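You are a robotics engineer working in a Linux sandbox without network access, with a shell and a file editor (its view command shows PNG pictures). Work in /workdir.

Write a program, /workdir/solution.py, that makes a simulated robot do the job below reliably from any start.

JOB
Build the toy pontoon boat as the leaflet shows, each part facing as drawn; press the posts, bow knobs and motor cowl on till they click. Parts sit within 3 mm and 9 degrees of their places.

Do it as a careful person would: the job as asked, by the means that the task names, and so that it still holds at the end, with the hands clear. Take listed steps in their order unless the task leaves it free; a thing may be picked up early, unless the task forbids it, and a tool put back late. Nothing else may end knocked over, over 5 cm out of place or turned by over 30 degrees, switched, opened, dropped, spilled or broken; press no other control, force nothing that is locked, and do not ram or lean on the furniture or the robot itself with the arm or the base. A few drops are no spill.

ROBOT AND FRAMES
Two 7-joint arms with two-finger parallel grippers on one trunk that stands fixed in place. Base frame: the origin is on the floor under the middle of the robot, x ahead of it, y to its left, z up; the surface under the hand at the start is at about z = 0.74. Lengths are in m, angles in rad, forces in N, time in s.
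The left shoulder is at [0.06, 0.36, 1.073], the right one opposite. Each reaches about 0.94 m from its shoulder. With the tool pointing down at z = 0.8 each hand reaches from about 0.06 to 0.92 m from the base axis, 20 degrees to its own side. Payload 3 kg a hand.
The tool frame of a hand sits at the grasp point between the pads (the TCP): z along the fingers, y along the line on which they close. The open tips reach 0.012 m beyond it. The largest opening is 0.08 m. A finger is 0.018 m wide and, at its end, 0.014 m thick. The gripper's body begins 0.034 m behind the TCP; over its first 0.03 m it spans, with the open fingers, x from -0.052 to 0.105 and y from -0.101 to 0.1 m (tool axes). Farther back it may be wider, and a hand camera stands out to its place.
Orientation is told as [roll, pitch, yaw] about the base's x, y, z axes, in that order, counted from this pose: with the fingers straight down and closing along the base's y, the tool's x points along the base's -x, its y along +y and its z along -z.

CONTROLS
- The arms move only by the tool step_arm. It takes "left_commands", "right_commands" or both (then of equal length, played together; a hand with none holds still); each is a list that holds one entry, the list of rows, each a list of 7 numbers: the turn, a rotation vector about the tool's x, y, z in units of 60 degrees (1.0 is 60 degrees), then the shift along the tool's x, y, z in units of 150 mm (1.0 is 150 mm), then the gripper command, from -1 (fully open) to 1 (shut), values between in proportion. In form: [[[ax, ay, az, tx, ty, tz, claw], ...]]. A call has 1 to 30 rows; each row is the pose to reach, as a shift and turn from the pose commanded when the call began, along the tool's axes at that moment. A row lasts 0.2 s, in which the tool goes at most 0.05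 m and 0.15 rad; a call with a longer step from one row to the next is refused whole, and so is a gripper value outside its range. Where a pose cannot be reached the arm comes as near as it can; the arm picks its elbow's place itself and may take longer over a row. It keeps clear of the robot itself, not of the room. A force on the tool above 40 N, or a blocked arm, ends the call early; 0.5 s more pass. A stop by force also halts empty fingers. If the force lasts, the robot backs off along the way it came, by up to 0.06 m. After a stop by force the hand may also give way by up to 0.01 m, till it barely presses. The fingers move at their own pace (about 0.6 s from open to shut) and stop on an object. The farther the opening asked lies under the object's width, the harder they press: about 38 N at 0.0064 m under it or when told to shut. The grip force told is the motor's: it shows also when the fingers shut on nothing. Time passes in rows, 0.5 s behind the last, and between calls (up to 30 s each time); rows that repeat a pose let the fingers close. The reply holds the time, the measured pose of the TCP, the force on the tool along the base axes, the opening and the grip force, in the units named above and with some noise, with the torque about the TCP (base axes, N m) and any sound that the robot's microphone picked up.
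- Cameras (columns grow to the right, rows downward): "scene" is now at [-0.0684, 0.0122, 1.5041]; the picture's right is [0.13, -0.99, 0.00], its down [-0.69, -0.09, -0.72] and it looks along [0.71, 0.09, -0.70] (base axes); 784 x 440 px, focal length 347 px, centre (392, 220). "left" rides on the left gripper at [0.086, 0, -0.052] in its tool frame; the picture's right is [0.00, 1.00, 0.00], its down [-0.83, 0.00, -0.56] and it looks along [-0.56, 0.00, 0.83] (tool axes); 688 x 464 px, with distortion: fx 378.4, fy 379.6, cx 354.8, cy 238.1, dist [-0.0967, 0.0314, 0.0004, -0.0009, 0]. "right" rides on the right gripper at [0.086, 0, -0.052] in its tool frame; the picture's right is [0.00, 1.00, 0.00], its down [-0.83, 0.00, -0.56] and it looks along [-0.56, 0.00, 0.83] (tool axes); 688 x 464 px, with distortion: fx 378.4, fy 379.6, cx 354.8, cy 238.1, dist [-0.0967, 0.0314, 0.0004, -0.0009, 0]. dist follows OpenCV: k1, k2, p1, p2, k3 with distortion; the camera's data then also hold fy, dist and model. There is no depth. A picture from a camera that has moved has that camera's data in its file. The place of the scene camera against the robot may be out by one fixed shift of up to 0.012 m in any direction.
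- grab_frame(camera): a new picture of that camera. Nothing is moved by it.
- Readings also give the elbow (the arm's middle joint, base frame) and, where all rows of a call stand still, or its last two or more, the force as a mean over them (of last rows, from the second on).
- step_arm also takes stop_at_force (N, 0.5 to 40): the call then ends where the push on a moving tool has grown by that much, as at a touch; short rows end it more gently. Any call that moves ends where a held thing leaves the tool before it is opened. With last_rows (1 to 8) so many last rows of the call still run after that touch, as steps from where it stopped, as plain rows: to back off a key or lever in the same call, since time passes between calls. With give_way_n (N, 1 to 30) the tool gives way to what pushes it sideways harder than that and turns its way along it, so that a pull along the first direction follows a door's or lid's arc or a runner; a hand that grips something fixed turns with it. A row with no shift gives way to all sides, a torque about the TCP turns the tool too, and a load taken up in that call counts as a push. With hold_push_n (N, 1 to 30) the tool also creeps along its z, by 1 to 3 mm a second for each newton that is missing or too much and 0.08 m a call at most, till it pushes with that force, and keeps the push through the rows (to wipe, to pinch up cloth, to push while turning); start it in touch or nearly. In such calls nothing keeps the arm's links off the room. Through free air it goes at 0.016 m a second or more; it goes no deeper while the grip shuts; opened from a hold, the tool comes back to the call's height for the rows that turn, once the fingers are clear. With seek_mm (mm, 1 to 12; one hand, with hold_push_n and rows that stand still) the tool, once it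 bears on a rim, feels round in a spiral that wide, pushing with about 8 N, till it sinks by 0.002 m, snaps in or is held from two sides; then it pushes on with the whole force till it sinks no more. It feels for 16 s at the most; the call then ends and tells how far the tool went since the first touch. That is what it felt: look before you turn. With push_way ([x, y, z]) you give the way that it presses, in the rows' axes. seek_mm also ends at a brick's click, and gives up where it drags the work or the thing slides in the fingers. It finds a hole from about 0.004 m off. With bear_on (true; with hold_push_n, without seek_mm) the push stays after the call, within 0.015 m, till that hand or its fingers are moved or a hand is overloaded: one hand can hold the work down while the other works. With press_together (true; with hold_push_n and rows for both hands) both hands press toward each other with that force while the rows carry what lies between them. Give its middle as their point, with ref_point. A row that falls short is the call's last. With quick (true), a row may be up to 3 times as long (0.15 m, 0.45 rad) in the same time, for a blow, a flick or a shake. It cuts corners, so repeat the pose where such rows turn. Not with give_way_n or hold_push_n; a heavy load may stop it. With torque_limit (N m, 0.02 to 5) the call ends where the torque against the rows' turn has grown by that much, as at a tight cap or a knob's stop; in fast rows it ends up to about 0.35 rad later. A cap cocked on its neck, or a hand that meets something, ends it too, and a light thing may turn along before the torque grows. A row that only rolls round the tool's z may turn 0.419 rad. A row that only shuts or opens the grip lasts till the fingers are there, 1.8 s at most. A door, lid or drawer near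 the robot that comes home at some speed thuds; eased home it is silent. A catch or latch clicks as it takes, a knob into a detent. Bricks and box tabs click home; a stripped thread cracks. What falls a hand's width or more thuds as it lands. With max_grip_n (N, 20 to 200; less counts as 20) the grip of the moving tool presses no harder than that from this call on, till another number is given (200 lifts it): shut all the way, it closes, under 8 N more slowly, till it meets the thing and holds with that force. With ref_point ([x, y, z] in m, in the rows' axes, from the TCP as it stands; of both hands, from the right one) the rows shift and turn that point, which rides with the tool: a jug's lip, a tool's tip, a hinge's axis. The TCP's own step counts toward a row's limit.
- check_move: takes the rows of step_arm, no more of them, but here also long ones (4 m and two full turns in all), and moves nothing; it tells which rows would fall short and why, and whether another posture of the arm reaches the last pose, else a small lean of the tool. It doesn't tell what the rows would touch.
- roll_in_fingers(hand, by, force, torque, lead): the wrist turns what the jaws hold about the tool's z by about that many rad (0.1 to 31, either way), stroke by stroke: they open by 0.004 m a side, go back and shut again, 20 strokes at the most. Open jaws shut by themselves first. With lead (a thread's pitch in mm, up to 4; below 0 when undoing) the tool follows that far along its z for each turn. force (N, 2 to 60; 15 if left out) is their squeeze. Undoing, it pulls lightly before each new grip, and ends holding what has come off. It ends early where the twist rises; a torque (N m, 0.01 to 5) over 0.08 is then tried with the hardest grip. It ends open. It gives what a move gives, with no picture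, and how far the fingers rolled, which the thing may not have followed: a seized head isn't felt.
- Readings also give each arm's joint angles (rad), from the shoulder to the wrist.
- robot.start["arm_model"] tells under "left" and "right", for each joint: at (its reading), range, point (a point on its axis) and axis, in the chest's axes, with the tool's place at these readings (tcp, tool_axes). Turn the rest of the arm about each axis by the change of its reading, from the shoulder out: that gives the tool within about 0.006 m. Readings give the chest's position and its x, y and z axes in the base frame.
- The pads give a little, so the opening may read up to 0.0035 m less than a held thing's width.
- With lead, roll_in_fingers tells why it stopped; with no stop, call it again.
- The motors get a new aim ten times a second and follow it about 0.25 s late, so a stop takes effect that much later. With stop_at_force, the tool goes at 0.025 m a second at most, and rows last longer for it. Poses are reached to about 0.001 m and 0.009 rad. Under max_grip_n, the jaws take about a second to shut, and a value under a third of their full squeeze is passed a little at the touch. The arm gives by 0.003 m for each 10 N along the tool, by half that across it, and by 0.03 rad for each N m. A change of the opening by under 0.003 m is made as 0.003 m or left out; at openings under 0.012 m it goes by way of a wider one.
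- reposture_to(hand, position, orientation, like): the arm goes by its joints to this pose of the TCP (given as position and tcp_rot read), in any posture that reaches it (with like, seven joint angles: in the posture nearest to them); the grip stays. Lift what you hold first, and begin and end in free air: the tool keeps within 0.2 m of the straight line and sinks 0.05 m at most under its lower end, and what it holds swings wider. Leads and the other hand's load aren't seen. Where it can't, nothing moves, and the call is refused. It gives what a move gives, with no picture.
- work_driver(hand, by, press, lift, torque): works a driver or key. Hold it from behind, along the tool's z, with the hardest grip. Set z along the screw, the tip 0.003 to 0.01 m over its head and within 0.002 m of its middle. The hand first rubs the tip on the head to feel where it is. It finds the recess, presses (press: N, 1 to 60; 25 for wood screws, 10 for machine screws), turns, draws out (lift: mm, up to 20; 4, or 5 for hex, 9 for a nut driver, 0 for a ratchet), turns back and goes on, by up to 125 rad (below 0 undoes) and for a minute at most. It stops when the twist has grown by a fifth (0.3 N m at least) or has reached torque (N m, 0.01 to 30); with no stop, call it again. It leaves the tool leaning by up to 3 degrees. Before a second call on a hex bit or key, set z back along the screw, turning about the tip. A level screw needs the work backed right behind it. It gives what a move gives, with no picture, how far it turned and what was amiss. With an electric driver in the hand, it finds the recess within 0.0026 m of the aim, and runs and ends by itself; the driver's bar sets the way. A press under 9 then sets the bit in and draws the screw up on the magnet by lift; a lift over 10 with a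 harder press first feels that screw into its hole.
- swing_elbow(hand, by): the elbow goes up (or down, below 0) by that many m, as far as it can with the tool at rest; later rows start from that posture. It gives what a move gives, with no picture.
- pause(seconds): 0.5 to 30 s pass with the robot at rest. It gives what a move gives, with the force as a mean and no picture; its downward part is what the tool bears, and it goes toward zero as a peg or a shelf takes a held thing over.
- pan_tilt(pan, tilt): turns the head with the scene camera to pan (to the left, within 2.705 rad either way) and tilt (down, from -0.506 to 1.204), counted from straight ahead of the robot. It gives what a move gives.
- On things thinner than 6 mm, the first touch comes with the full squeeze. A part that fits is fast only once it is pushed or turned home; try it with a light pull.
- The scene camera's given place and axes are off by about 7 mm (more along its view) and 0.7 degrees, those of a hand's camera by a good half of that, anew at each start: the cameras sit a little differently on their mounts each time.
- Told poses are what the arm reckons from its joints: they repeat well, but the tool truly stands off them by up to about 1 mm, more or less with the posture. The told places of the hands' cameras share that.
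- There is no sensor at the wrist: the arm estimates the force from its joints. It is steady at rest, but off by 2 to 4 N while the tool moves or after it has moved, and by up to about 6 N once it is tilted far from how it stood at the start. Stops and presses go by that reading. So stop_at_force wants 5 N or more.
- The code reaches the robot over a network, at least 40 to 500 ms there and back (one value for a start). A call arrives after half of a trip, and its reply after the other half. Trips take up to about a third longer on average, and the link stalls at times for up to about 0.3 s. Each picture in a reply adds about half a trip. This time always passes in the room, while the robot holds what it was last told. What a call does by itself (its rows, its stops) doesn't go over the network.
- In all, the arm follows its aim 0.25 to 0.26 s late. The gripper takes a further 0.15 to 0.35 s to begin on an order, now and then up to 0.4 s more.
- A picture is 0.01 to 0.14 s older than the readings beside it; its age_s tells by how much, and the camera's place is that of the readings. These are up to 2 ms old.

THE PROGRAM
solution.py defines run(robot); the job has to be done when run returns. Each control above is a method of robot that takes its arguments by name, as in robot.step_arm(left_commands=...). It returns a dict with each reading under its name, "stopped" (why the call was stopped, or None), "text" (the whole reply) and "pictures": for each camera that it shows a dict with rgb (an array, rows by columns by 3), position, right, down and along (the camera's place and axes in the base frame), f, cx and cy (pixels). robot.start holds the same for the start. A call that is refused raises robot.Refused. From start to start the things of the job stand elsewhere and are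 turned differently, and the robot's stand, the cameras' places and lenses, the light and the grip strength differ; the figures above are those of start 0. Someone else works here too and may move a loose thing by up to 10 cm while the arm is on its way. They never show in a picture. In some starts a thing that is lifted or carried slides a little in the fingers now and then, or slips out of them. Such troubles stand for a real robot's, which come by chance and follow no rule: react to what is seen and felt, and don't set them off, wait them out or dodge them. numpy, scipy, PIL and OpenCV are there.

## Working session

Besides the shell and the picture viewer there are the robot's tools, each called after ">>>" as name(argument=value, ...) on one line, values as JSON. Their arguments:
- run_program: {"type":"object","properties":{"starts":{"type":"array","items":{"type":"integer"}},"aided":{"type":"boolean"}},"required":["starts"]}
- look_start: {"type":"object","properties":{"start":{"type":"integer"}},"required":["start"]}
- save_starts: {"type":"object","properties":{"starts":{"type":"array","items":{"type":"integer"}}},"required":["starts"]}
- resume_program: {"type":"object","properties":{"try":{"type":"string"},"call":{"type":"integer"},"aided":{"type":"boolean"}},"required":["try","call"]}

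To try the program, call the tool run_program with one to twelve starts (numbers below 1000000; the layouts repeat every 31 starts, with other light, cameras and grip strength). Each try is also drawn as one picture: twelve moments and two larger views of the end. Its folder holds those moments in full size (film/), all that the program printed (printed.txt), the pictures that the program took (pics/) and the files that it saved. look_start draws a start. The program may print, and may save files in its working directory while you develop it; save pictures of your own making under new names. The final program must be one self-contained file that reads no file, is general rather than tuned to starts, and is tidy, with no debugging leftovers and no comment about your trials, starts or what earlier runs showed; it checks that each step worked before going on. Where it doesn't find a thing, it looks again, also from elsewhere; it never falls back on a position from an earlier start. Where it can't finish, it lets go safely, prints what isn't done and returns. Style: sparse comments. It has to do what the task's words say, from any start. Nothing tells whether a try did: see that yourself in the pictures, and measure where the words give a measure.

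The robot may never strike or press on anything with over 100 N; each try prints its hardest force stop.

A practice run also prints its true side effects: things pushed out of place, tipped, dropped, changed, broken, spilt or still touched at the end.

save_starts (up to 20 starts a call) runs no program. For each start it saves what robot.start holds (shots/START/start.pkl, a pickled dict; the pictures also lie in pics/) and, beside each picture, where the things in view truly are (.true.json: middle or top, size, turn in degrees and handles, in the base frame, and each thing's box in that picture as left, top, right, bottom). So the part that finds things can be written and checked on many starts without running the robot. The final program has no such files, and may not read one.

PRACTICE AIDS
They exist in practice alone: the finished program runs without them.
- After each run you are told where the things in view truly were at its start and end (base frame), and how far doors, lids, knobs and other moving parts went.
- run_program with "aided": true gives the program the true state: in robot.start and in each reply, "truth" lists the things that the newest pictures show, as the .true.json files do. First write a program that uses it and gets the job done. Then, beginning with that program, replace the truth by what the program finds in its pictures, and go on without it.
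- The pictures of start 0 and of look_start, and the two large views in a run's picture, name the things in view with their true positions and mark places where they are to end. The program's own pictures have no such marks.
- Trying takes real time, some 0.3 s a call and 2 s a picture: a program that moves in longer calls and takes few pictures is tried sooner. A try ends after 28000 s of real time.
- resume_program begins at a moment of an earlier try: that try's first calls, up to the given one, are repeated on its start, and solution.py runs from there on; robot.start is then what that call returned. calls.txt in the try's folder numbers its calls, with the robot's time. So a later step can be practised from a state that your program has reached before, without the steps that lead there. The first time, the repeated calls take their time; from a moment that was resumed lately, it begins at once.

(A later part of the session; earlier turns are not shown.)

```bash
cd /workdir && wc -l src/*.py && cat src/10_geom.py src/20_models.py
```

```text
  127 src/10_geom.py
  187 src/20_models.py
  439 src/30_vision.py
  166 src/40_arm.py
  168 src/50_world.py
  188 src/55_plan.py
  508 src/60_job.py
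 1783 total
"""Builds the toy pontoon boat.

The left arm brings the hull within its reach and mounts the parts in the leaflet's order;
the right arm passes it the parts that lie too far off. All things are located by fitting
solid models to the hand cameras' pictures. Model sizes are in mm, all else in m and rad.
"""
import contextlib
import itertools
import re
from collections import namedtuple
from functools import cache, cached_property

import cv2
import numpy as np
from scipy.spatial import ConvexHull, KDTree
from scipy.spatial.transform import Rotation

X, Y, Z = np.eye(3)
DEG = np.pi / 180


# ---------------------------------------------------------------- poses and solids

def pose(place=(0, 0, 0), turn=(0, 0, 0)):
    T = np.eye(4)
    T[:3, :3] = cv2.Rodrigues(np.array(turn, float))[0]
    T[:3, 3] = place
    return T


def inverse(T):
    out = np.eye(4)
    out[:3, :3] = T[:3, :3].T
    out[:3, 3] = -T[:3, :3].T @ T[:3, 3]
    return out


def apply(T, points):
    return points @ T[:3, :3].T + T[:3, 3]


def shifted(T, by):
    out = T.copy()
    out[:3, 3] += by
    return out


def turned(T, turn):
    """T turned about its own origin; the turn is given along the outer axes."""
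    out = T.copy()
    out[:3, :3] = pose(turn=turn)[:3, :3] @ T[:3, :3]
    return out


def turn_of(T):
    return Rotation.from_matrix(T[:3, :3]).as_rotvec()


def yaw_of(T):
    return np.arctan2(T[1, 0] - T[0, 1], T[0, 0] + T[1, 1])


def close(a, b, distance, angle):
    return np.linalg.norm(a[:3, 3] - b[:3, 3]) < distance and np.linalg.norm(turn_of(inverse(a) @ b)) < angle


def wrap(angle, period=2 * np.pi):
    return (angle + period / 2) % period - period / 2


def unit(v):
    return v / np.maximum(np.linalg.norm(v, axis=-1, keepdims=True), 1e-12)


class Solid:
    """A convex lump of one paint."""

    def __init__(self, corners, paint):
        self.corners = np.array(corners, float) / 1000
        self.paint = paint
        hull = ConvexHull(self.corners)
        self.planes, face = np.unique(hull.equations.round(9), axis=0, return_inverse=True)
        self.facets, self.facet_face = hull.simplices, face.ravel()
        i, k = np.nonzero(self.facet_face[:, None] < self.facet_face[hull.neighbors])
        self.edges = np.column_stack([hull.simplices[i, (k + 1) % 3], hull.simplices[i, (k + 2) % 3]])
        self.sides = np.column_stack([self.facet_face[i], self.facet_face[hull.neighbors[i, k]]])
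        self.low, self.high, self.volume = self.corners.min(0), self.corners.max(0), hull.volume


def box(xs, ys, zs, paint, rounding=0):
    if not rounding:
        return Solid(list(itertools.product(xs, ys, zs)), paint)
    spans = np.sort([xs, ys, zs], axis=1)
    middle, half = spans.mean(1), (spans[:, 1] - spans[:, 0]) / 2 - rounding
    arc = unit(np.array([v for v in itertools.product((0, 1), repeat=3) if any(v)], float))
    signs = np.array(list(itertools.product((-1, 1), repeat=3)))
    return Solid((middle + signs[:, None] * (half + rounding * arc)).reshape(-1, 3), paint)


def lathe(profile, paint, at=(0, 0), axis=2, sides=24):
    """A round solid; profile lists (radius, height along the axis)."""
    angles = np.arange(sides) * 2 * np.pi / sides
    ring = [(at[0] + r * np.cos(a), at[1] + r * np.sin(a), h) for r, h in profile for a in angles]
    return Solid(np.roll(ring, axis + 1, axis=1), paint)


def cast(solids, origin, rays):
    """Per ray: distance to the first hit, index of the solid that is hit (or -1), normal there."""
    depth = np.full(len(rays), np.inf)
    which = np.full(len(rays), -1)
    normal = np.zeros_like(rays)
    per_ray = 1 / np.where(np.abs(rays) < 1e-12, 1e-12, rays)
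    for index, solid in enumerate(solids):
        a, b = (solid.low - origin) * per_ray, (solid.high - origin) * per_ray
        enter = np.minimum(a, b).max(1)
        near = np.flatnonzero((enter <= np.maximum(a, b).min(1)) & (enter < depth))
        if not len(near):
            continue
        slope = rays[near] @ solid.planes[:, :3].T
        slope[slope == 0] = 1e-12
        t = -(solid.planes[:, :3] @ origin + solid.planes[:, 3]) / slope
        inward = np.where(slope < 0, t, -np.inf)
        enter = inward.max(1)
        hit = (enter <= np.where(slope > 0, t, np.inf).min(1)) & (enter > 0) & (enter < depth[near])
        depth[near[hit]], which[near[hit]] = enter[hit], index
        normal[near[hit]] = solid.planes[inward[hit].argmax(1), :3]
    return depth, which, normal


# ---------------------------------------------------------------- the parts

LEVEL = 0.74

# Against the table's colour: log brightness of a lit top, log red/green, log blue/green.
PAINTS = {
    "table": (0, 0, 0), "white": (0.59, 0.18, 0.09), "paper": (0.6, 0.17, 0.11), "silver": (0.47, 0.15, 0.15),
    "grey": (0.15, 0.11, 0.16), "black": (-0.55, 0.1, 0.13), "hole": (-1.1, 0.1, 0), "pale": (0.29, 0.27, -0.1),
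    "wood": (0.13, 0.4, -0.28), "orange": (-0.05, 0.76, -0.68), "yellow": (0.35, 0.28, -0.72),
    "red": (-0.11, 1.07, 0.09), "green": (-0.03, -0.58, -0.35), "blue": (0, -0.32, 0.47),
    "navy": (-0.15, -0.29, 0.46), "sky": (0.44, 0, 0.22)}


class Kind:
    """The model of a part. It looks the same again after a turn by `period` about its z."""

    def __init__(self, name, solids, period=2 * np.pi):
        self.name, self.solids, self.period = name, solids, period
        self.paints = np.array([list(PAINTS).index(solid.paint) for solid in solids])
        self.corners = np.vstack([solid.corners for solid in solids])
        self.edge_ends = np.vstack([solid.corners[solid.edges] for solid in solids])
        self.edge_planes = np.vstack([solid.planes[solid.sides] for solid in solids])
        self.bounds = np.array([[self.corners.min(0), self.corners.max(0)]])
        self.middle = self.bounds[0].mean(0)
        self.radius = np.linalg.norm(self.corners - self.middle, axis=1).max()

    @cached_property
    def skin(self):
        """Points strewn over the outside, more densely on rare paints, with their normals and paints."""
        random = np.random.default_rng(0)
        facets = np.vstack([solid.corners[solid.facets] for solid in self.solids])
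        normals = np.vstack([solid.planes[solid.facet_face, :3] for solid in self.solids])
        paints = np.repeat(self.paints, [len(solid.facets) for solid in self.solids])
        areas = np.linalg.norm(np.cross(facets[:, 1] - facets[:, 0], facets[:, 2] - facets[:, 0]), axis=1) / 2
        odds = areas / np.sqrt(np.bincount(paints, areas)[paints])
        picks = random.choice(len(odds), int(np.clip(areas.sum() / 0.003 ** 2, 800, 8000)), p=odds / odds.sum())
        points = np.einsum("ij,ijk->ik", random.dirichlet((1, 1, 1), len(picks)), facets[picks])
        above = points + 0.0002 * normals[picks]
        bare = np.all([(above @ solid.planes[:, :3].T + solid.planes[:, 3]).max(1) > 0 for solid in self.solids], 0)
        return points[bare], normals[picks][bare], paints[picks][bare]

    def grounded(self, turn):
        """A turned pose, lifted so that the lowest corner is at z = 0."""
        return shifted(turn, -apply(turn, self.corners)[:, 2].min() * Z)

    def unspun(self, place):
        """The same pose, with the x axis of a round kind turned down."""
        return place if self.period else place @ pose(turn=np.arctan2(-place[2, 1], -place[2, 0]) * Z)

    def resting(self, place):
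        """The pose at rest on the table that is nearest to this one."""
        place = self.unspun(place)
        rest = max((rest for rest, _ in self.rests), key=lambda rest: rest[2, :3] @ place[2, :3])
        rest = turned(rest, yaw_of(place @ inverse(rest)) * Z)
        return shifted(rest, (apply(place, self.middle) - apply(rest, self.middle)) * (1, 1, 0) + LEVEL * Z)

    @cached_property
    def rests(self):
        """The poses in which it lies still on a level top, each with the tilt from which it falls back there."""
        weight = np.average([(solid.low + solid.high) / 2 for solid in self.solids], 0,
                            [solid.volume for solid in self.solids])
        found = {}
        for level in (X, Y) if self.period else (X,):
            outline = ConvexHull((self.corners - weight) @ np.array([level, Z]).T)
            for ends, (out, up, offset) in zip(outline.points[outline.simplices], outline.equations):
                foot = outline.points[outline.points @ (out, up) + offset > -0.001] @ (-up, out)
                tipping = np.arctan2(min(-foot.min(), foot.max()), -offset)
                if np.prod(ends @ (-up, out)) < 0 and tipping > 9 * DEG and (out > -0.01 or self.period):
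                    turn = pose(turn=np.arctan2(out, -up) * np.cross(Z, level))
                    found.setdefault(tuple((3 * turn[2]).round()), (self.grounded(turn), tipping))
        return list(found.values())


class Thing:
    """A part at its place. `stand` tells on which stack it sits, and where; `tried` lists the grips used so far."""

    def __init__(self, kind, place=None, stand=None):
        self.kind, self.base, self.pose, self.stand = kind, kind, place, stand
        self.lost, self.tried = False, []

    @property
    def middle(self):
        return apply(self.pose, self.kind.middle)

    @property
    def upright(self):
        return self.pose[2, 2] > 0.97


class Stack(Thing):
    """Parts that sit on one another and move as one. Each piece is a kind and its pose in the stack."""

    def __init__(self, name, pieces, place=None, period=2 * np.pi):
        super().__init__(pieces[0][0], place)
        self.name = name
        self.arrange(pieces, period)

    def arrange(self, pieces, period=2 * np.pi):
        self.pieces = pieces
        self.kind = Kind(self.name, [Solid(1000 * apply(seat, solid.corners), solid.paint)
                                     for kind, seat in pieces for solid in kind.solids], period)

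    def members(self):
        return [Thing(kind, self.pose @ seat, (self, seat)) for kind, seat in self.pieces]


def both(half):
    return -half, half


def pin(x, y, foot, top):
    return lathe([(3, foot), (3, top - 1.2), (2.2, top)], "pale", (x, y), sides=16)


def stud(x, y, foot, top):
    return box((x - 3.9, x + 3.9), (y - 3.9, y + 3.9), (foot, top), "pale")


def hole(x, y, z, radius=3.5):
    return lathe([(radius, z - 0.02), (radius, z + 0.02)], "hole", (x, y), sides=16)


def bores(places, depth, radius=3.5):
    return [hole(x, y, z, radius) for x, y in places for z in (0, depth)]


def socket(x=0, square=False):
    return box(both(4.3), both(4.3), both(0.02), "hole") if square else hole(x, 0, 0)


def side_plank(side, paint):
    return [box(both(130), (-24.5 * side, 19.5 * side), (0, 8.8), "wood"),
            box(both(130), (19.5 * side, 24.5 * side), (0, 8.8), paint),
            *bores([(x, 8 * side) for x in BEAMS], 8.8), *[pin(x, 2 * side, 8.8, 17.8) for x in (38, 78)]]


def knob(paint):
    return [lathe([(7.4, 0), (7.4, 13.5), (6.4, 15.4), (4, 17)], paint), socket()]


BEAMS = (-113, -7, 113)
HULL = Kind("hull", [
    *[lathe([(14, -143), (16, -141), (16, 122), (12, 142.4), (2, 161.7)], "silver", (y, 16), axis=0)
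      for y in both(52)],
    *[box((x - 9, x + 9), both(70), (29, 38), "pale") for x in BEAMS],
    *[pin(x, y, 38, 56.2) for x in BEAMS for y in both(58)], *[pin(x, 0, 38, 47.2) for x in both(113)],
    box((-177, -107), both(12), (6.7, 12), "pale"), box((-119, -107), both(12), (12, 29), "pale"),
    stud(-163, 0, 12, 21)])
MIDDLE_PLANK = Kind("middle plank", [
    box(both(130), both(24.5), (0, 8.8), "wood"), *bores([(-113, 0), (113, 0)], 8.8),
    pin(58, 0, 8.8, 17.8), stud(-80, 0, 8.8, 17.8)])
RED_PLANK = Kind("red edged plank", side_plank(1, "red") + [pin(x, 2, 8.8, 17.8) for x in (-80, -40)])
GREEN_PLANK = Kind("green edged plank", side_plank(-1, "green") + [stud(x, 2, 8.8, 17.8) for x in (-79, -34)])
COOLER = Kind("cooler", [
    box(both(15.9), both(10.8), (0, 20.2), "orange"), box(both(16.5), both(11.5), (20.2, 25), "white", 1.5),
    socket(square=True)], np.pi)
TABLE = Kind("toy table", [
    lathe([(11, 0), (11, 10)], "wood"), lathe([(4.5, 10), (4.5, 24)], "wood"),
    lathe([(16, 24), (16, 32.1), (15, 33.1)], "yellow"), socket()], 0)
BENCH = Kind("bench", [
    box(both(32.3), both(16.3), (0, 10.9), "navy"), box(both(33), both(17), (10.9, 17.3), "white", 2),
    box(both(33), (8, 17), (17.3, 34.3), "white", 3), socket(-20), socket(20)])
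CHAIR = Kind("helm chair", [
    box(both(11.9), both(12.9), (0, 19), "navy", 0.7), box((-12, -5), both(13), (19, 42.1), "navy", 3),
    socket(square=True)])
CONSOLE = Kind("helm console", [
    box(both(11), both(16), (0, 30), "white"), box(both(11), both(16), (20, 36.1), "white", 2),
    box((6.2, 8.9), both(15.7), (36.1, 45.7), "sky"), lathe([(9, -14), (9, -11)], "black", (0, 27), axis=0),
    socket(square=True)])
OUTBOARD = Kind("outboard", [
    box(both(13), both(11), (0, 12.4), "grey"), box(both(8.8), both(5.5), (12.4, 39), "grey"),
    lathe([(15, 39), (15, 47)], "grey"), pin(0, 0, 47, 56),
    lathe([(5.5, -15.3), (5.5, -13)], "red", (0, 8), axis=0, sides=8), socket(square=True)])
COWL = Kind("motor cowl", [lathe([(15.4, 0), (15.4, 16.5), (12.8, 21.1), (8, 24)], "black"), socket()], 0)
RED_KNOB = Kind("red bow knob", knob("red"), 0)
GREEN_KNOB = Kind("green bow knob", knob("green"), 0)
POST = Kind("post", [lathe([(6.6, 0), (6.6, 75.3)], "white"), pin(0, 0, 75.3, 84.3), socket()], 0)
CANOPY = Kind("canopy", [
    box(both(66), both(70), (0, 5.8), "blue"), *bores(itertools.product(both(53), both(58)), 5.8, 3.65),
    Solid([(56.7 * t, side * (12 - 11 * t * t), z) for t in np.linspace(-1, 1, 11) for side in both(1)
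           for z in (5.8, 20.4)], "red")], np.pi)
RACK = Kind("post rack", [box(both(85), both(20), (0, 8), "wood")], np.pi)
RACK_SEATS = [pose((x / 1000, 0, 0.008)) for x in (-69, -23, 23, 69)]
LEAFLET = Kind("leaflet", [Solid([(0.364 * up + back, y, up) for up in (0, 285) for y in both(217) for back in (-4, 3)],
                                 "paper")])
```

```bash
cd /workdir && cat src/30_vision.py
```

```text
# ---------------------------------------------------------------- seeing

MOUNT = np.array([[0, -0.827, -0.5622, 0.086], [1, 0, 0, 0], [0, -0.5622, 0.827, -0.052], [0, 0, 0, 1]])
MOUNT[:3, :3] = Rotation.from_matrix(MOUNT[:3, :3]).as_matrix()
TO_TONES = np.array([[1 / 3, 1, 0], [1 / 3, -1, -1], [1 / 3, 0, 1]], np.float32)
TONES = np.array(list(PAINTS.values()), np.float32)
COLOURS = np.exp(TONES @ np.linalg.inv(TO_TONES))
UNKNOWN = 0.4
ON_TABLE = (0.02, 0.02, 0, 0, 0, 0.3)
CLOSELY = (0.02, 0.02, 0.001, 0, 0, 0.3)
FREELY = (0.01, 0.01, 0.01, 0.3, 0.3, 0.3)


def fingers(opening, margin):
    """The outline of the two fingers, as they hide things from the hand's camera."""
    inner = 500 * opening

    def piece(side, *levels):
        return Solid([(x, side * (inner + y), z) for z, half, near, far in levels
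                      for x in both(half + margin) for y in (near - margin, far + margin)], "black")
    pad, knee, root = (-9, 9, 0, 16), (-25, 11, 12, 28), (-45, 12, 12, 40)
    return Kind("fingers", [piece(side, *levels) for side in both(1)
                            for levels in (((12 + margin, 9, 0, 14), pad), (pad, knee), (knee, root))])


def likeness(tones):
    """How well each colour agrees with each paint, from 0 to 1; the paints go along the first axis."""
    light, red, blue = np.moveaxis(tones, -1, 0)
    misfits = []
    for top, a, b in TONES.tolist():
        depth = (a * a + b * b) ** 0.5
        u, v = (a / depth, b / depth) if depth else (1.0, 0.0)
        along, across = 0.035 + 0.2 * depth, 0.035 + 0.07 * depth
        glare = np.maximum(np.maximum(light - top - 0.15, top - 0.8 - light), 0) / 0.15
        misfits.append(glare ** 2 + ((red * u + blue * v - depth) / along) ** 2 + ((red * v - blue * u) / across) ** 2)
    misfits = np.array(misfits)
    likes = np.exp((np.minimum(misfits.min(0), 9) - misfits) / 4)
    likes[list(PAINTS).index("hole")] = np.clip(-0.5 - 4 * light, 0, 1)
    return likes


class Camera:
    """What is learnt about a hand's camera: how it sits off its told place, and in which hue it sees the table."""

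    def __init__(self):
        self.error, self.calibrated, self.traces, self.hues = np.eye(4), False, [], []

    @property
    def freedom(self):
        return ON_TABLE if self.calibrated else (0.02, 0.02, 0.005, 0.01, 0.01, 0.3)

    def calibrate(self, traces):
        """Fits the mount's error and the things' places to these traces and to the earlier ones that still hold."""
        traces = self.traces = traces + [trace for trace in self.traces if len(trace.weight) and
                                         np.median(np.abs(trace.misses())) < 20]
        things = list(dict.fromkeys(trace.thing for trace in traces))
        for thing in things:
            thing.pose = pose((*thing.pose[:2, 3], LEVEL), yaw_of(thing.pose) * Z)
        spread = np.array([0.005] * 3 + [0.01] * 3 + [0.02, 0.02, 0.3] * len(things))
        moved = np.zeros(len(spread))
        for scale in (30, 15, 8, 4, 2, 1, 0.6, 0.6):
            normal, right = np.eye(len(spread)), moved.copy()
            for trace in traces:
                slopes, first = np.zeros((len(trace.weight), len(spread))), 6 + 3 * things.index(trace.thing)
                slopes[:, :6] = -trace.slopes(trace.view.pose)
                slopes[:, first:first + 3] = trace.slopes(pose(trace.thing.pose[:3, 3]))[:, [0, 1, 5]]
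                weighted = (slopes * spread).T * trace.trust(scale)
                normal += weighted @ (slopes * spread)
                right += weighted @ trace.misses()
            step = -np.linalg.solve(normal, right)
            moved += step
            step *= spread
            self.error = self.error @ pose(step[:3], step[3:6])
            for thing, (x, y, yaw) in zip(things, step[6:].reshape(-1, 3)):
                thing.pose = turned(shifted(thing.pose, (x, y, 0)), yaw * Z)


class View:
    """An undistorted picture, with its colours taken against the table's."""

    def __init__(self, picture, camera, opening):
        self.camera = camera
        self.focal = np.array([picture["f"], picture.get("fy", picture["f"])])
        self.centre = np.array([picture["cx"], picture["cy"]])
        self.size = np.array(picture["rgb"].shape[1::-1])
        self.told = pose(picture["position"])
        self.told[:3, :3] = Rotation.from_matrix(np.transpose([picture[k] for k in ("right", "down", "along")])).as_matrix()
        self.tool = self.told @ inverse(MOUNT)
        self.hand = Thing(fingers(opening, 1 if camera.calibrated else 7), self.tool)
        lens = np.vstack([np.column_stack([np.diag(self.focal), self.centre]), Z])
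        maps = cv2.initUndistortRectifyMap(lens, np.array(picture.get("dist", [0.0] * 5)), None, lens,
                                           tuple(self.size.tolist()), cv2.CV_32FC1)
        rgb = cv2.remap(picture["rgb"].astype(np.float32), *maps, cv2.INTER_CUBIC, borderMode=cv2.BORDER_REPLICATE)
        rgb = np.maximum(rgb, 0) + 12
        logs = np.log(cv2.blur(rgb, (4, 4))[::4, ::4]).reshape(-1, 3)
        hues = (logs @ TO_TONES)[:, 1:]
        if not camera.calibrated:
            some = hues[::37]
            camera.hues.append(some[KDTree(some).query_ball_point(some, 0.05, return_length=True).argmax()])
        table = np.median(camera.hues, 0)
        for spread in (0.1, 0.06, 0.04):
            alike = np.linalg.norm(hues - table, axis=1)
            alike = alike <= max(spread, np.percentile(alike, 2))
            table = np.median(hues[alike], 0)
        self.rgb = rgb / np.exp(np.median(logs[alike], 0))
        self.tones = np.log(cv2.GaussianBlur(self.rgb, (0, 0), 0.7)) @ TO_TONES

    @property
    def pose(self):
        return self.told @ self.camera.error

    @cached_property
    def paint_maps(self):
        return np.array([cv2.GaussianBlur(layer, (0, 0), 1.2) for layer in likeness(self.tones)])

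    def project(self, points):
        seen = apply(inverse(self.pose), points)
        return seen[..., :2] / np.maximum(seen[..., 2:], 0.005) * self.focal + self.centre

    def inside(self, pixels, border=4):
        return ((pixels > border) & (pixels < self.size - 1 - border)).all(-1)

    def render(self, scene, pixels):
        """Per pixel: depth, index of the thing (-1 for the table), paint, and how far its face looks up."""
        rays = np.column_stack([(pixels - self.centre) / self.focal, np.ones(len(pixels))])
        depth, up = np.full(len(rays), np.inf), np.ones(len(rays))
        owner, paint = np.full(len(rays), -1), np.zeros(len(rays), int)
        for index, thing in enumerate(scene):
            local = inverse(thing.pose) @ self.pose
            ways = rays @ local[:3, :3].T
            aside = np.linalg.norm(np.cross(unit(ways), thing.kind.middle - local[:3, 3]), axis=1)
            near = np.flatnonzero(aside < thing.kind.radius)
            if len(near):
                reach, which, normal = cast(thing.kind.solids, local[:3, 3], ways[near])
                first = reach < depth[near]
                hit = near[first]
                depth[hit], owner[hit], paint[hit] = reach[first], index, thing.kind.paints[which[first]]
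                up[hit] = normal[first] @ thing.pose[2, :3]
        return depth, owner, paint, up

    def compare(self, scene, pixels):
        """Per pixel: index of the thing, its paint, and how well the picture agrees with that."""
        _, owner, paint, _ = self.render(scene, pixels)
        columns, rows = pixels.round().astype(int).T
        return owner, paint, likeness(self.tones[rows, columns])[paint, np.arange(len(paint))]

    def unexplained(self, things):
        """The paint maps, made non-committal at the border and where these things or the hand are."""
        mask = np.zeros(self.size[::-1], np.uint8)
        for thing in [self.hand, *things]:
            for solid in thing.kind.solids:
                corners = apply(thing.pose, solid.corners)
                if apply(inverse(self.pose), corners)[:, 2].max() > 0.005:
                    cv2.fillConvexPoly(mask, cv2.convexHull(self.project(corners).round().astype(np.int32)), 1)
        mask[[0, -1]] = mask[:, [0, -1]] = 1
        return np.where(cv2.dilate(mask, np.ones((5, 5))), np.float32(UNKNOWN), self.paint_maps)

    def surprises(self, top, parts, things):
        """Like `unexplained`, also beyond the table's top; what doesn't look like the parts counts even in front of them."""
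        pixels = np.stack(np.meshgrid(*(np.arange(1, size, 3) for size in self.size)), -1)
        owner, _, agreement = self.compare([top, *parts], pixels.reshape(-1, 2))
        usual = np.float32(np.where(owner < 0, 1, agreement * (owner > 0))).reshape(pixels.shape[:2])
        usual = cv2.resize(cv2.dilate(usual, np.ones((3, 3))), tuple(self.size.tolist()))
        return UNKNOWN * usual + (1 - usual) * self.unexplained(things)

    def read(self, maps, paints, points):
        columns, rows = np.moveaxis(np.clip(self.project(points) + 0.5, 0, self.size - 1).astype(int), -1, 0)
        return maps[paints, rows, columns]


class Trace:
    """Points on a thing's visible edges, paired with the edges that a view shows within `reach` of them."""

    def __init__(self, view, thing, scene, reach):
        self.view, self.thing = view, thing
        kind, eye = thing.kind, apply(inverse(thing.pose), view.pose[:3, 3])
        front = kind.edge_planes @ np.append(eye, 1) > 0
        up = kind.edge_planes[..., :3] @ thing.pose[2, :3]
        ends = kind.edge_ends[(front[:, 0] != front[:, 1]) | (front[:, 0] & (np.ptp(up, axis=1) > 0.8))]
        runs, sight = ends[:, 1] - ends[:, 0], ends.mean(1) - eye
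        lengths = np.linalg.norm(np.cross(runs, sight), axis=1) / (sight ** 2).sum(1) * view.focal[0]
        total = np.cumsum(lengths)
        at = np.arange(0, total[-1], 2)
        edge = np.searchsorted(total, at, "right")
        points = ends[edge, 1] - runs[edge] * ((total[edge] - at) / lengths[edge])[:, None]
        pixels = view.project(apply(thing.pose, points))
        chosen = np.flatnonzero(view.inside(pixels, 6))
        chosen = chosen[::len(chosen) // 1500 + 1]
        points, pixels = points[chosen], pixels[chosen]
        along = unit(view.project(apply(thing.pose, points + 1e-4 * unit(runs[edge[chosen]]))) - pixels)
        across = along[:, ::-1] * (1, -1)

        probes = np.vstack([pixels, pixels + 1.5 * across, pixels - 1.5 * across])
        depth, owner, paint, up = (a.reshape(3, -1) for a in view.render([view.hand, thing, *scene], probes))
        colours = COLOURS[paint]
        distinct = np.linalg.norm(colours[1] - colours[2], axis=1)
        distance = apply(inverse(view.pose) @ thing.pose, points)[:, 2]
        shown = (depth[0] > distance - 0.0004) & (owner != 0).all(0) & (distinct + 0.3 * abs(up[1] - up[2]) > 0.15)
        self.points, self.across, self.seen = points[shown], across[shown], pixels[shown]
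        self.weight, self.plain, self.reach = np.zeros(shown.sum()), np.clip(distinct[shown] / 0.5, 0.3, 1), 2
        if shown.any():
            self.reach = max(2, round(reach * view.focal[0] / np.median(distance[shown])))
            self.match(along[shown], colours[1, shown], colours[2, shown])

    def match(self, along, ahead, behind):
        """Looks across each edge for the change between two colours, either of which may lie in shade."""
        offsets = np.arange(-self.reach - 1.5, self.reach + 1.6, 0.5)
        line = self.seen[:, None] + offsets[:, None] * self.across[:, None]
        profile = sum(cv2.remap(self.view.rgb, (line + k * along[:, None]).astype(np.float32), None,
                                cv2.INTER_LINEAR, borderMode=cv2.BORDER_REPLICATE) for k in (-0.7, 0, 0.7)) / 3
        contrasts = unit(np.array([ahead - 0.75 * behind, 0.75 * ahead - behind]))
        rise, offsets = np.einsum("nsc,knc->kns", profile[:, 4:] - profile[:, :-4], contrasts).max(0), offsets[3:-3]
        before, here, after = rise[:, :-2], rise[:, 1:-1], rise[:, 2:]
        merit = np.where((here >= before) & (here > after), here * np.exp(-0.5 * (offsets / self.reach) ** 2), 0)
        best = np.arange(len(merit)), merit.argmax(1)
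        nudge = 0.25 * (before - after)[best] / np.minimum((before - 2 * here + after)[best], -1e-6)
        self.seen = self.seen + (offsets[best[1]] + np.clip(nudge, -0.5, 0.5))[:, None] * self.across
        least = np.maximum(0.04, 0.07 * np.linalg.norm(ahead - behind, axis=1))
        self.weight = np.where(merit[best] > least, np.minimum(merit[best] / 0.22, self.plain ** 0.5) ** 2, 0)

    def pixels(self):
        return self.view.project(apply(self.thing.pose, self.points))

    def misses(self):
        return ((self.pixels() - self.seen) * self.across).sum(1)

    def hits(self):
        return (self.weight > 0) / (1 + (self.misses() / (0.6 * self.reach)) ** 4)

    def share(self):
        return self.hits() @ self.plain / (self.plain.sum() + 3)

    def slopes(self, frame):
        """How the misses change as the thing shifts and turns along the axes of `frame`."""
        seen = apply(inverse(self.view.pose) @ self.thing.pose, self.points)
        pull = self.across * self.view.focal / seen[:, 2:]
        pull = np.column_stack([pull, -(pull * seen[:, :2]).sum(1) / seen[:, 2]])
        to_frame = inverse(frame) @ self.view.pose
        pull = pull @ to_frame[:3, :3].T
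        return np.hstack([pull, np.cross(apply(to_frame, seen), pull)])

    def trust(self, scale):
        return self.weight / (1 + (self.misses() / scale) ** 2)


def fit(views, thing, scene, freedom=ON_TABLE, reaches=(0.004, 0.002, 0.001), frame=None):
    """Moves a thing till its edges lie on those in the views.

    `freedom` tells how far it may be expected to shift and turn along the axes of `frame`.
    """
    frame = pose(thing.middle) if frame is None else frame
    freedom, moved, start = np.array(freedom), np.zeros(6), thing.pose
    if not thing.kind.period and abs(start[:3, 2] @ frame[:3, 2]) > 0.7:
        freedom[5] = 0
    for reach in reaches:
        traces = [Trace(view, thing, scene, reach) for view in views]
        slopes = np.vstack([trace.slopes(frame) for trace in traces]) * freedom
        for _ in range(4):
            trust = np.concatenate([trace.trust(trace.reach / 4) for trace in traces])
            weighted = slopes.T * trust / max(1, trust.sum() / 60)
            misses = np.concatenate([trace.misses() for trace in traces])
            moved -= np.linalg.solve(weighted @ slopes + np.eye(6), weighted @ misses + moved)
            thing.pose = frame @ pose(*np.split(moved * freedom, 2)) @ inverse(frame) @ start


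class Verdict:
    """How much of a thing a view should show, and how well its colours, edges and surroundings agree."""

    def __init__(self, view, thing, scene):
        points, normals, _ = (a[:1500] for a in thing.kind.skin)
        points = apply(thing.pose, points)
        facing = (unit(view.pose[:3, 3] - points) * (normals @ thing.pose[:3, :3].T)).sum(1)
        pixels, facing = view.project(points[facing > 0]), facing[facing > 0]
        inside = view.inside(pixels)
        owner, paint, agreement = view.compare([thing, view.hand, *scene], pixels[inside])
        area = facing[inside] * (owner == 0)
        self.shown = area.sum() / facing.sum()
        self.enough = self.shown > min(0.4, 0.015 / thing.kind.radius)
        self.colour = self.worst_paint = self.edges = self.fringe = 0
        if self.shown > 0.03:
            self.colour = agreement @ area / area.sum()
            self.worst_paint = ((np.bincount(paint, agreement * area) + 2) / (np.bincount(paint, area) + 2)).min()
            trace = Trace(view, thing, scene, 0.001)
            self.edges = trace.share()
            beside = np.vstack([trace.seen + side * trace.across for side in both(3.5)])[::3]
            owner, _, agreement = view.compare([thing, view.hand, *scene], beside[view.inside(beside)])
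            outside = (owner < 0) | (owner > 1)
            self.fringe = (agreement[outside].sum() + 1) / (outside.sum() + 1)
        self.score = self.colour + self.edges + self.fringe / 2
        self.matches = self.edges > 0.55 and self.colour + 2 * self.edges > 1.85
        self.fits = self.enough and self.matches
        self.good = self.enough and self.edges > 0.5 and self.fringe > 0.4 and self.score > 1.75
        self.sure = self.good and self.worst_paint > 0.35


def evidence(view, thing, rival, scene):
    """How much better a view agrees with a thing than with its rival, in the edges and colours where they differ."""
    traces, total = [Trace(view, each, scene, 0.0007) for each in (thing, rival)], 0
    for sign, (own, other) in ((1, traces), (-1, traces[::-1])):
        alone = KDTree(other.pixels()).query(own.pixels())[0] > 3
        total += sign * (2 * own.hits() * np.sqrt(own.weight * own.plain) - own.plain)[alone].sum()
    corners = np.clip(view.project(apply(thing.pose, thing.kind.corners)), 5, view.size - 6)
    step = max(2, np.ptp(corners, axis=0).max() / 100)
    pixels = np.stack(np.meshgrid(*map(np.arange, corners.min(0), corners.max(0) + 1, (step, step))), -1).reshape(-1, 2)
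    own, other = (view.compare([each, view.hand, *scene], pixels)[2] for each in (thing, rival))
    return total + (own - other).sum() * step / 8


def sketch(kind, rest):
    """Sample points of a kind at rest, with a fringe of bare table around its foot."""
    points, normals, paints = kind.skin
    points, normals = apply(rest, points), normals @ rest[:3, :3].T
    visible = np.flatnonzero(normals[:, 2] > -0.5)[:200]
    foot = points[points[:, 2] < points[:, 2].min() + 0.015, :2]
    ring = foot[ConvexHull(foot).vertices]
    runs = np.roll(ring, -1, 0) - ring
    total = np.cumsum(np.linalg.norm(runs, axis=1))
    at = (np.arange(60) * 0.618 % 1) * total[-1]
    side = np.searchsorted(total, at)
    outward = unit(runs[side, ::-1] * (1, -1))
    fringe = ring[side] + runs[side] - unit(runs[side]) * (total[side] - at)[:, None] + 0.005 * outward
    order = np.argsort(np.concatenate([np.linspace(0, 1, len(visible)), np.linspace(0, 1, 60)]))
    return (np.vstack([points[visible], np.column_stack([fringe, np.full(60, points[:, 2].min())])])[order],
            np.vstack([normals[visible], np.column_stack([outward, np.full(60, 0.3)])])[order],
            np.concatenate([paints[visible], np.zeros(60, int)])[order])


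def grid(near, within, step):
    span = np.arange(-within, within + step / 2, step)
    return np.array(np.meshgrid(span + near[0], span + near[1], 0)).reshape(3, -1).T


def rank(view, maps, samples, places, yaws):
    """The places and yaws at which sample points agree best with the paint maps, with their scores."""
    points, normals, paints = samples
    turns = Rotation.from_rotvec(yaws[:, None] * Z).as_matrix().transpose(0, 2, 1)
    sights = unit(view.pose[:3, 3] - places - points.mean(0) * Z)
    place, yaw = (a.ravel() for a in np.indices((len(places), len(yaws))))
    for count, keep in ((16, 20000), (60, 1500), (len(points), 400)):
        spots, faces, scores = points[:count] @ turns, normals[:count] @ turns, np.zeros(len(place))
        for part in np.array_split(np.arange(len(place)), len(place) * count // 500000 + 1):
            facing = np.maximum((faces[yaw[part]] * sights[place[part], None]).sum(2), 0)
            agreement = view.read(maps, paints[:count], places[place[part], None] + spots[yaw[part]])
            scores[part] = (agreement * facing).sum(1) / (facing.sum(1) + 0.02 * count)
        best = np.argsort(-scores)[:keep]
        place, yaw, scores = place[best], yaw[best], scores[best]
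    return list(zip(places[place], yaws[yaw], scores))


def guesses(view, maps, kind, rest, near, within):
    """A few poses, turned about z and shifted from `rest`, that agree with the paint maps."""
    rest = shifted(rest, -apply(rest, kind.middle) * (1, 1, 0))
    points, normals, paints = samples = sketch(kind, rest)
    step = np.clip(kind.radius / 8, 0.002, 0.005)
    places = grid(near, within, step)
    crown = Z * points[np.argmin(np.linalg.norm(points[:, :2], axis=1) + (normals[:, 2] < 0.3) + (paints == 0)), 2]
    places = places[view.read(maps, np.unique(kind.paints)[:, None], places + crown).max(0) > 0.6]
    period = kind.period if rest[2, 2] > 0.99 else 2 * np.pi
    yaws = np.linspace(0, period, max(1, int(period * kind.radius / step / 1.5)), endpoint=False)
    found, ranked = [], rank(view, maps, samples, places, yaws)
    for at, yaw, score in ranked:
        if score > max(0.5, 0.85 * ranked[0][2]) and len(found) < 4 and all(
                np.linalg.norm(at - other) > kind.radius / 3 or abs(wrap(yaw - turn, period or 1)) > 0.5
                for other, turn in found):
            found.append((at, yaw))
    return [pose(at, yaw * Z) @ rest for at, yaw in found]


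def free_guesses(views, maps, thing, ground):
    """A few poses in any attitude, above these points of the table, that agree with the paint maps of all views."""
    kind, random = thing.kind, np.random.default_rng(0)
    points, normals, paints = (a[:160] for a in kind.skin)
    points = points - kind.middle

    def scores(places, turns, count):
        spots, faces = (a[:count] @ turns.as_matrix().transpose(0, 2, 1) for a in (points, normals))
        places[:, 2] = np.maximum(places[:, 2], LEVEL - spots[..., 2].min(1))
        return sum((np.maximum((faces * unit(view.pose[:3, 3] - places)[:, None]).sum(2), 0) *
                    (view.read(layers, paints[:count], spots + places[:, None]) - 0.5)).sum(1)
                   for view, layers in zip(views, maps))
    places = np.vstack([ground + z * Z for z in np.arange(0.005, 0.14, 0.005)])
    odds = np.exp(5 * sum(view.read(layers, np.unique(paints[:40])[:, None], places).max(0)
                          for view, layers in zip(views, maps)))
    places = places[random.choice(len(places), 20000, p=odds / odds.sum())]
    turns = Rotation.from_rotvec(random.normal(size=places.shape) * random.choice((0.15, 0.5, 3, 3), (len(places), 1)))
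    turns = turns * Rotation.from_matrix(thing.pose[:3, :3])
    best = np.argsort(-scores(places, turns, 50))[:120]
    for stride in np.geomspace(kind.radius / 4, 0.001, 12):
        steps = random.normal(size=(2, len(best), 20, 3)) * stride * np.linspace(0, 1, 20)[:, None]
        parents = np.repeat(best, 20)
        places = places[parents] + steps[0].reshape(-1, 3)
        turns = Rotation.from_rotvec(steps[1].reshape(-1, 3) * 2 / kind.radius) * turns[parents]
        merits = scores(places, turns, len(points))
        best = merits.reshape(-1, 20).argmax(1) + 20 * np.arange(len(best))
    found = []
    for index in best[np.argsort(-merits[best])]:
        place = pose(places[index], turns[index].as_rotvec()) @ pose(-kind.middle)
        if len(found) < 10 and not any(close(place, other, kind.radius / 3, 0.5) for other in found):
            found.append(place)
    return found


def best_of(views, kind, places, scene, freedom=None, margin=0):
    """Fits a kind from each of the places, and turned or slid from the best, which only a clear margin beats."""
    def fitted(place):
        thing = Thing(kind, place)
        fit(views, thing, scene, freedom or views[0].camera.freedom, (0.005, 0.003, 0.001))
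        return thing

    def merit(thing):
        return sum(verdict.score + verdict.sure for verdict in (Verdict(view, thing, scene) for view in views))
    best, *rivals = sorted(map(fitted, places), key=merit, reverse=True)
    angles = (np.pi, np.pi / 2, -np.pi / 2)[:1 if kind.radius > 0.035 else 3]
    turns = [angle * Z for angle in angles if abs(angle) < kind.period and (best.upright or freedom)]
    turns += [angle * axis for angle in angles for axis in (X, Y) if freedom]
    rivals = rivals[:4] + [fitted(best.pose @ pose(kind.middle, turn) @ pose(-kind.middle)) for turn in turns]
    if kind.radius > 0.08 and not all(Verdict(view, best, scene).edges > 0.9 for view in views):
        slid = [Thing(kind, best.pose @ pose(side * by * X)) for by in np.arange(0.007, 0.052, 0.004) for side in both(1)]
        rivals.insert(0, fitted(max(slid, key=lambda thing: sum(
            Trace(view, thing, scene, 0.003).share() for view in views)).pose))
    for rival in rivals:
        if np.linalg.norm(rival.middle - best.middle) < kind.radius and \
                sum(evidence(view, best, rival, scene) for view in views) < -margin:
            best = rival
    return best


def search_leaflet(view):
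    """The leaflet's pose, told by its lower part and the bare table before and beside it, or None."""
    count = np.arange(240)
    up, across, role = 0.08 * (count * 0.618 % 1) ** 2 + 0.004, 0.41 * (count * 0.755 % 1 - 0.5), count % 4
    points = np.column_stack([0.364 * up, np.where(role == 1, 0.221 * np.sign(across), across), LEVEL + up])
    points[role == 3] = points[role == 3] * Y + (-0.008, 0, LEVEL)
    samples = points, np.tile((-0.8, 0, 0.6), (240, 1)), np.where(role % 2, 0, LEAFLET.paints[0])
    places = grid((0.95, 0.05), 0.36, 0.008)
    at, yaw, score = rank(view, view.unexplained([]), samples, places, np.arange(-40, 41, 2) * DEG)[0]
    return pose(at + LEVEL * Z, yaw * Z) if score > 0.75 else None
```

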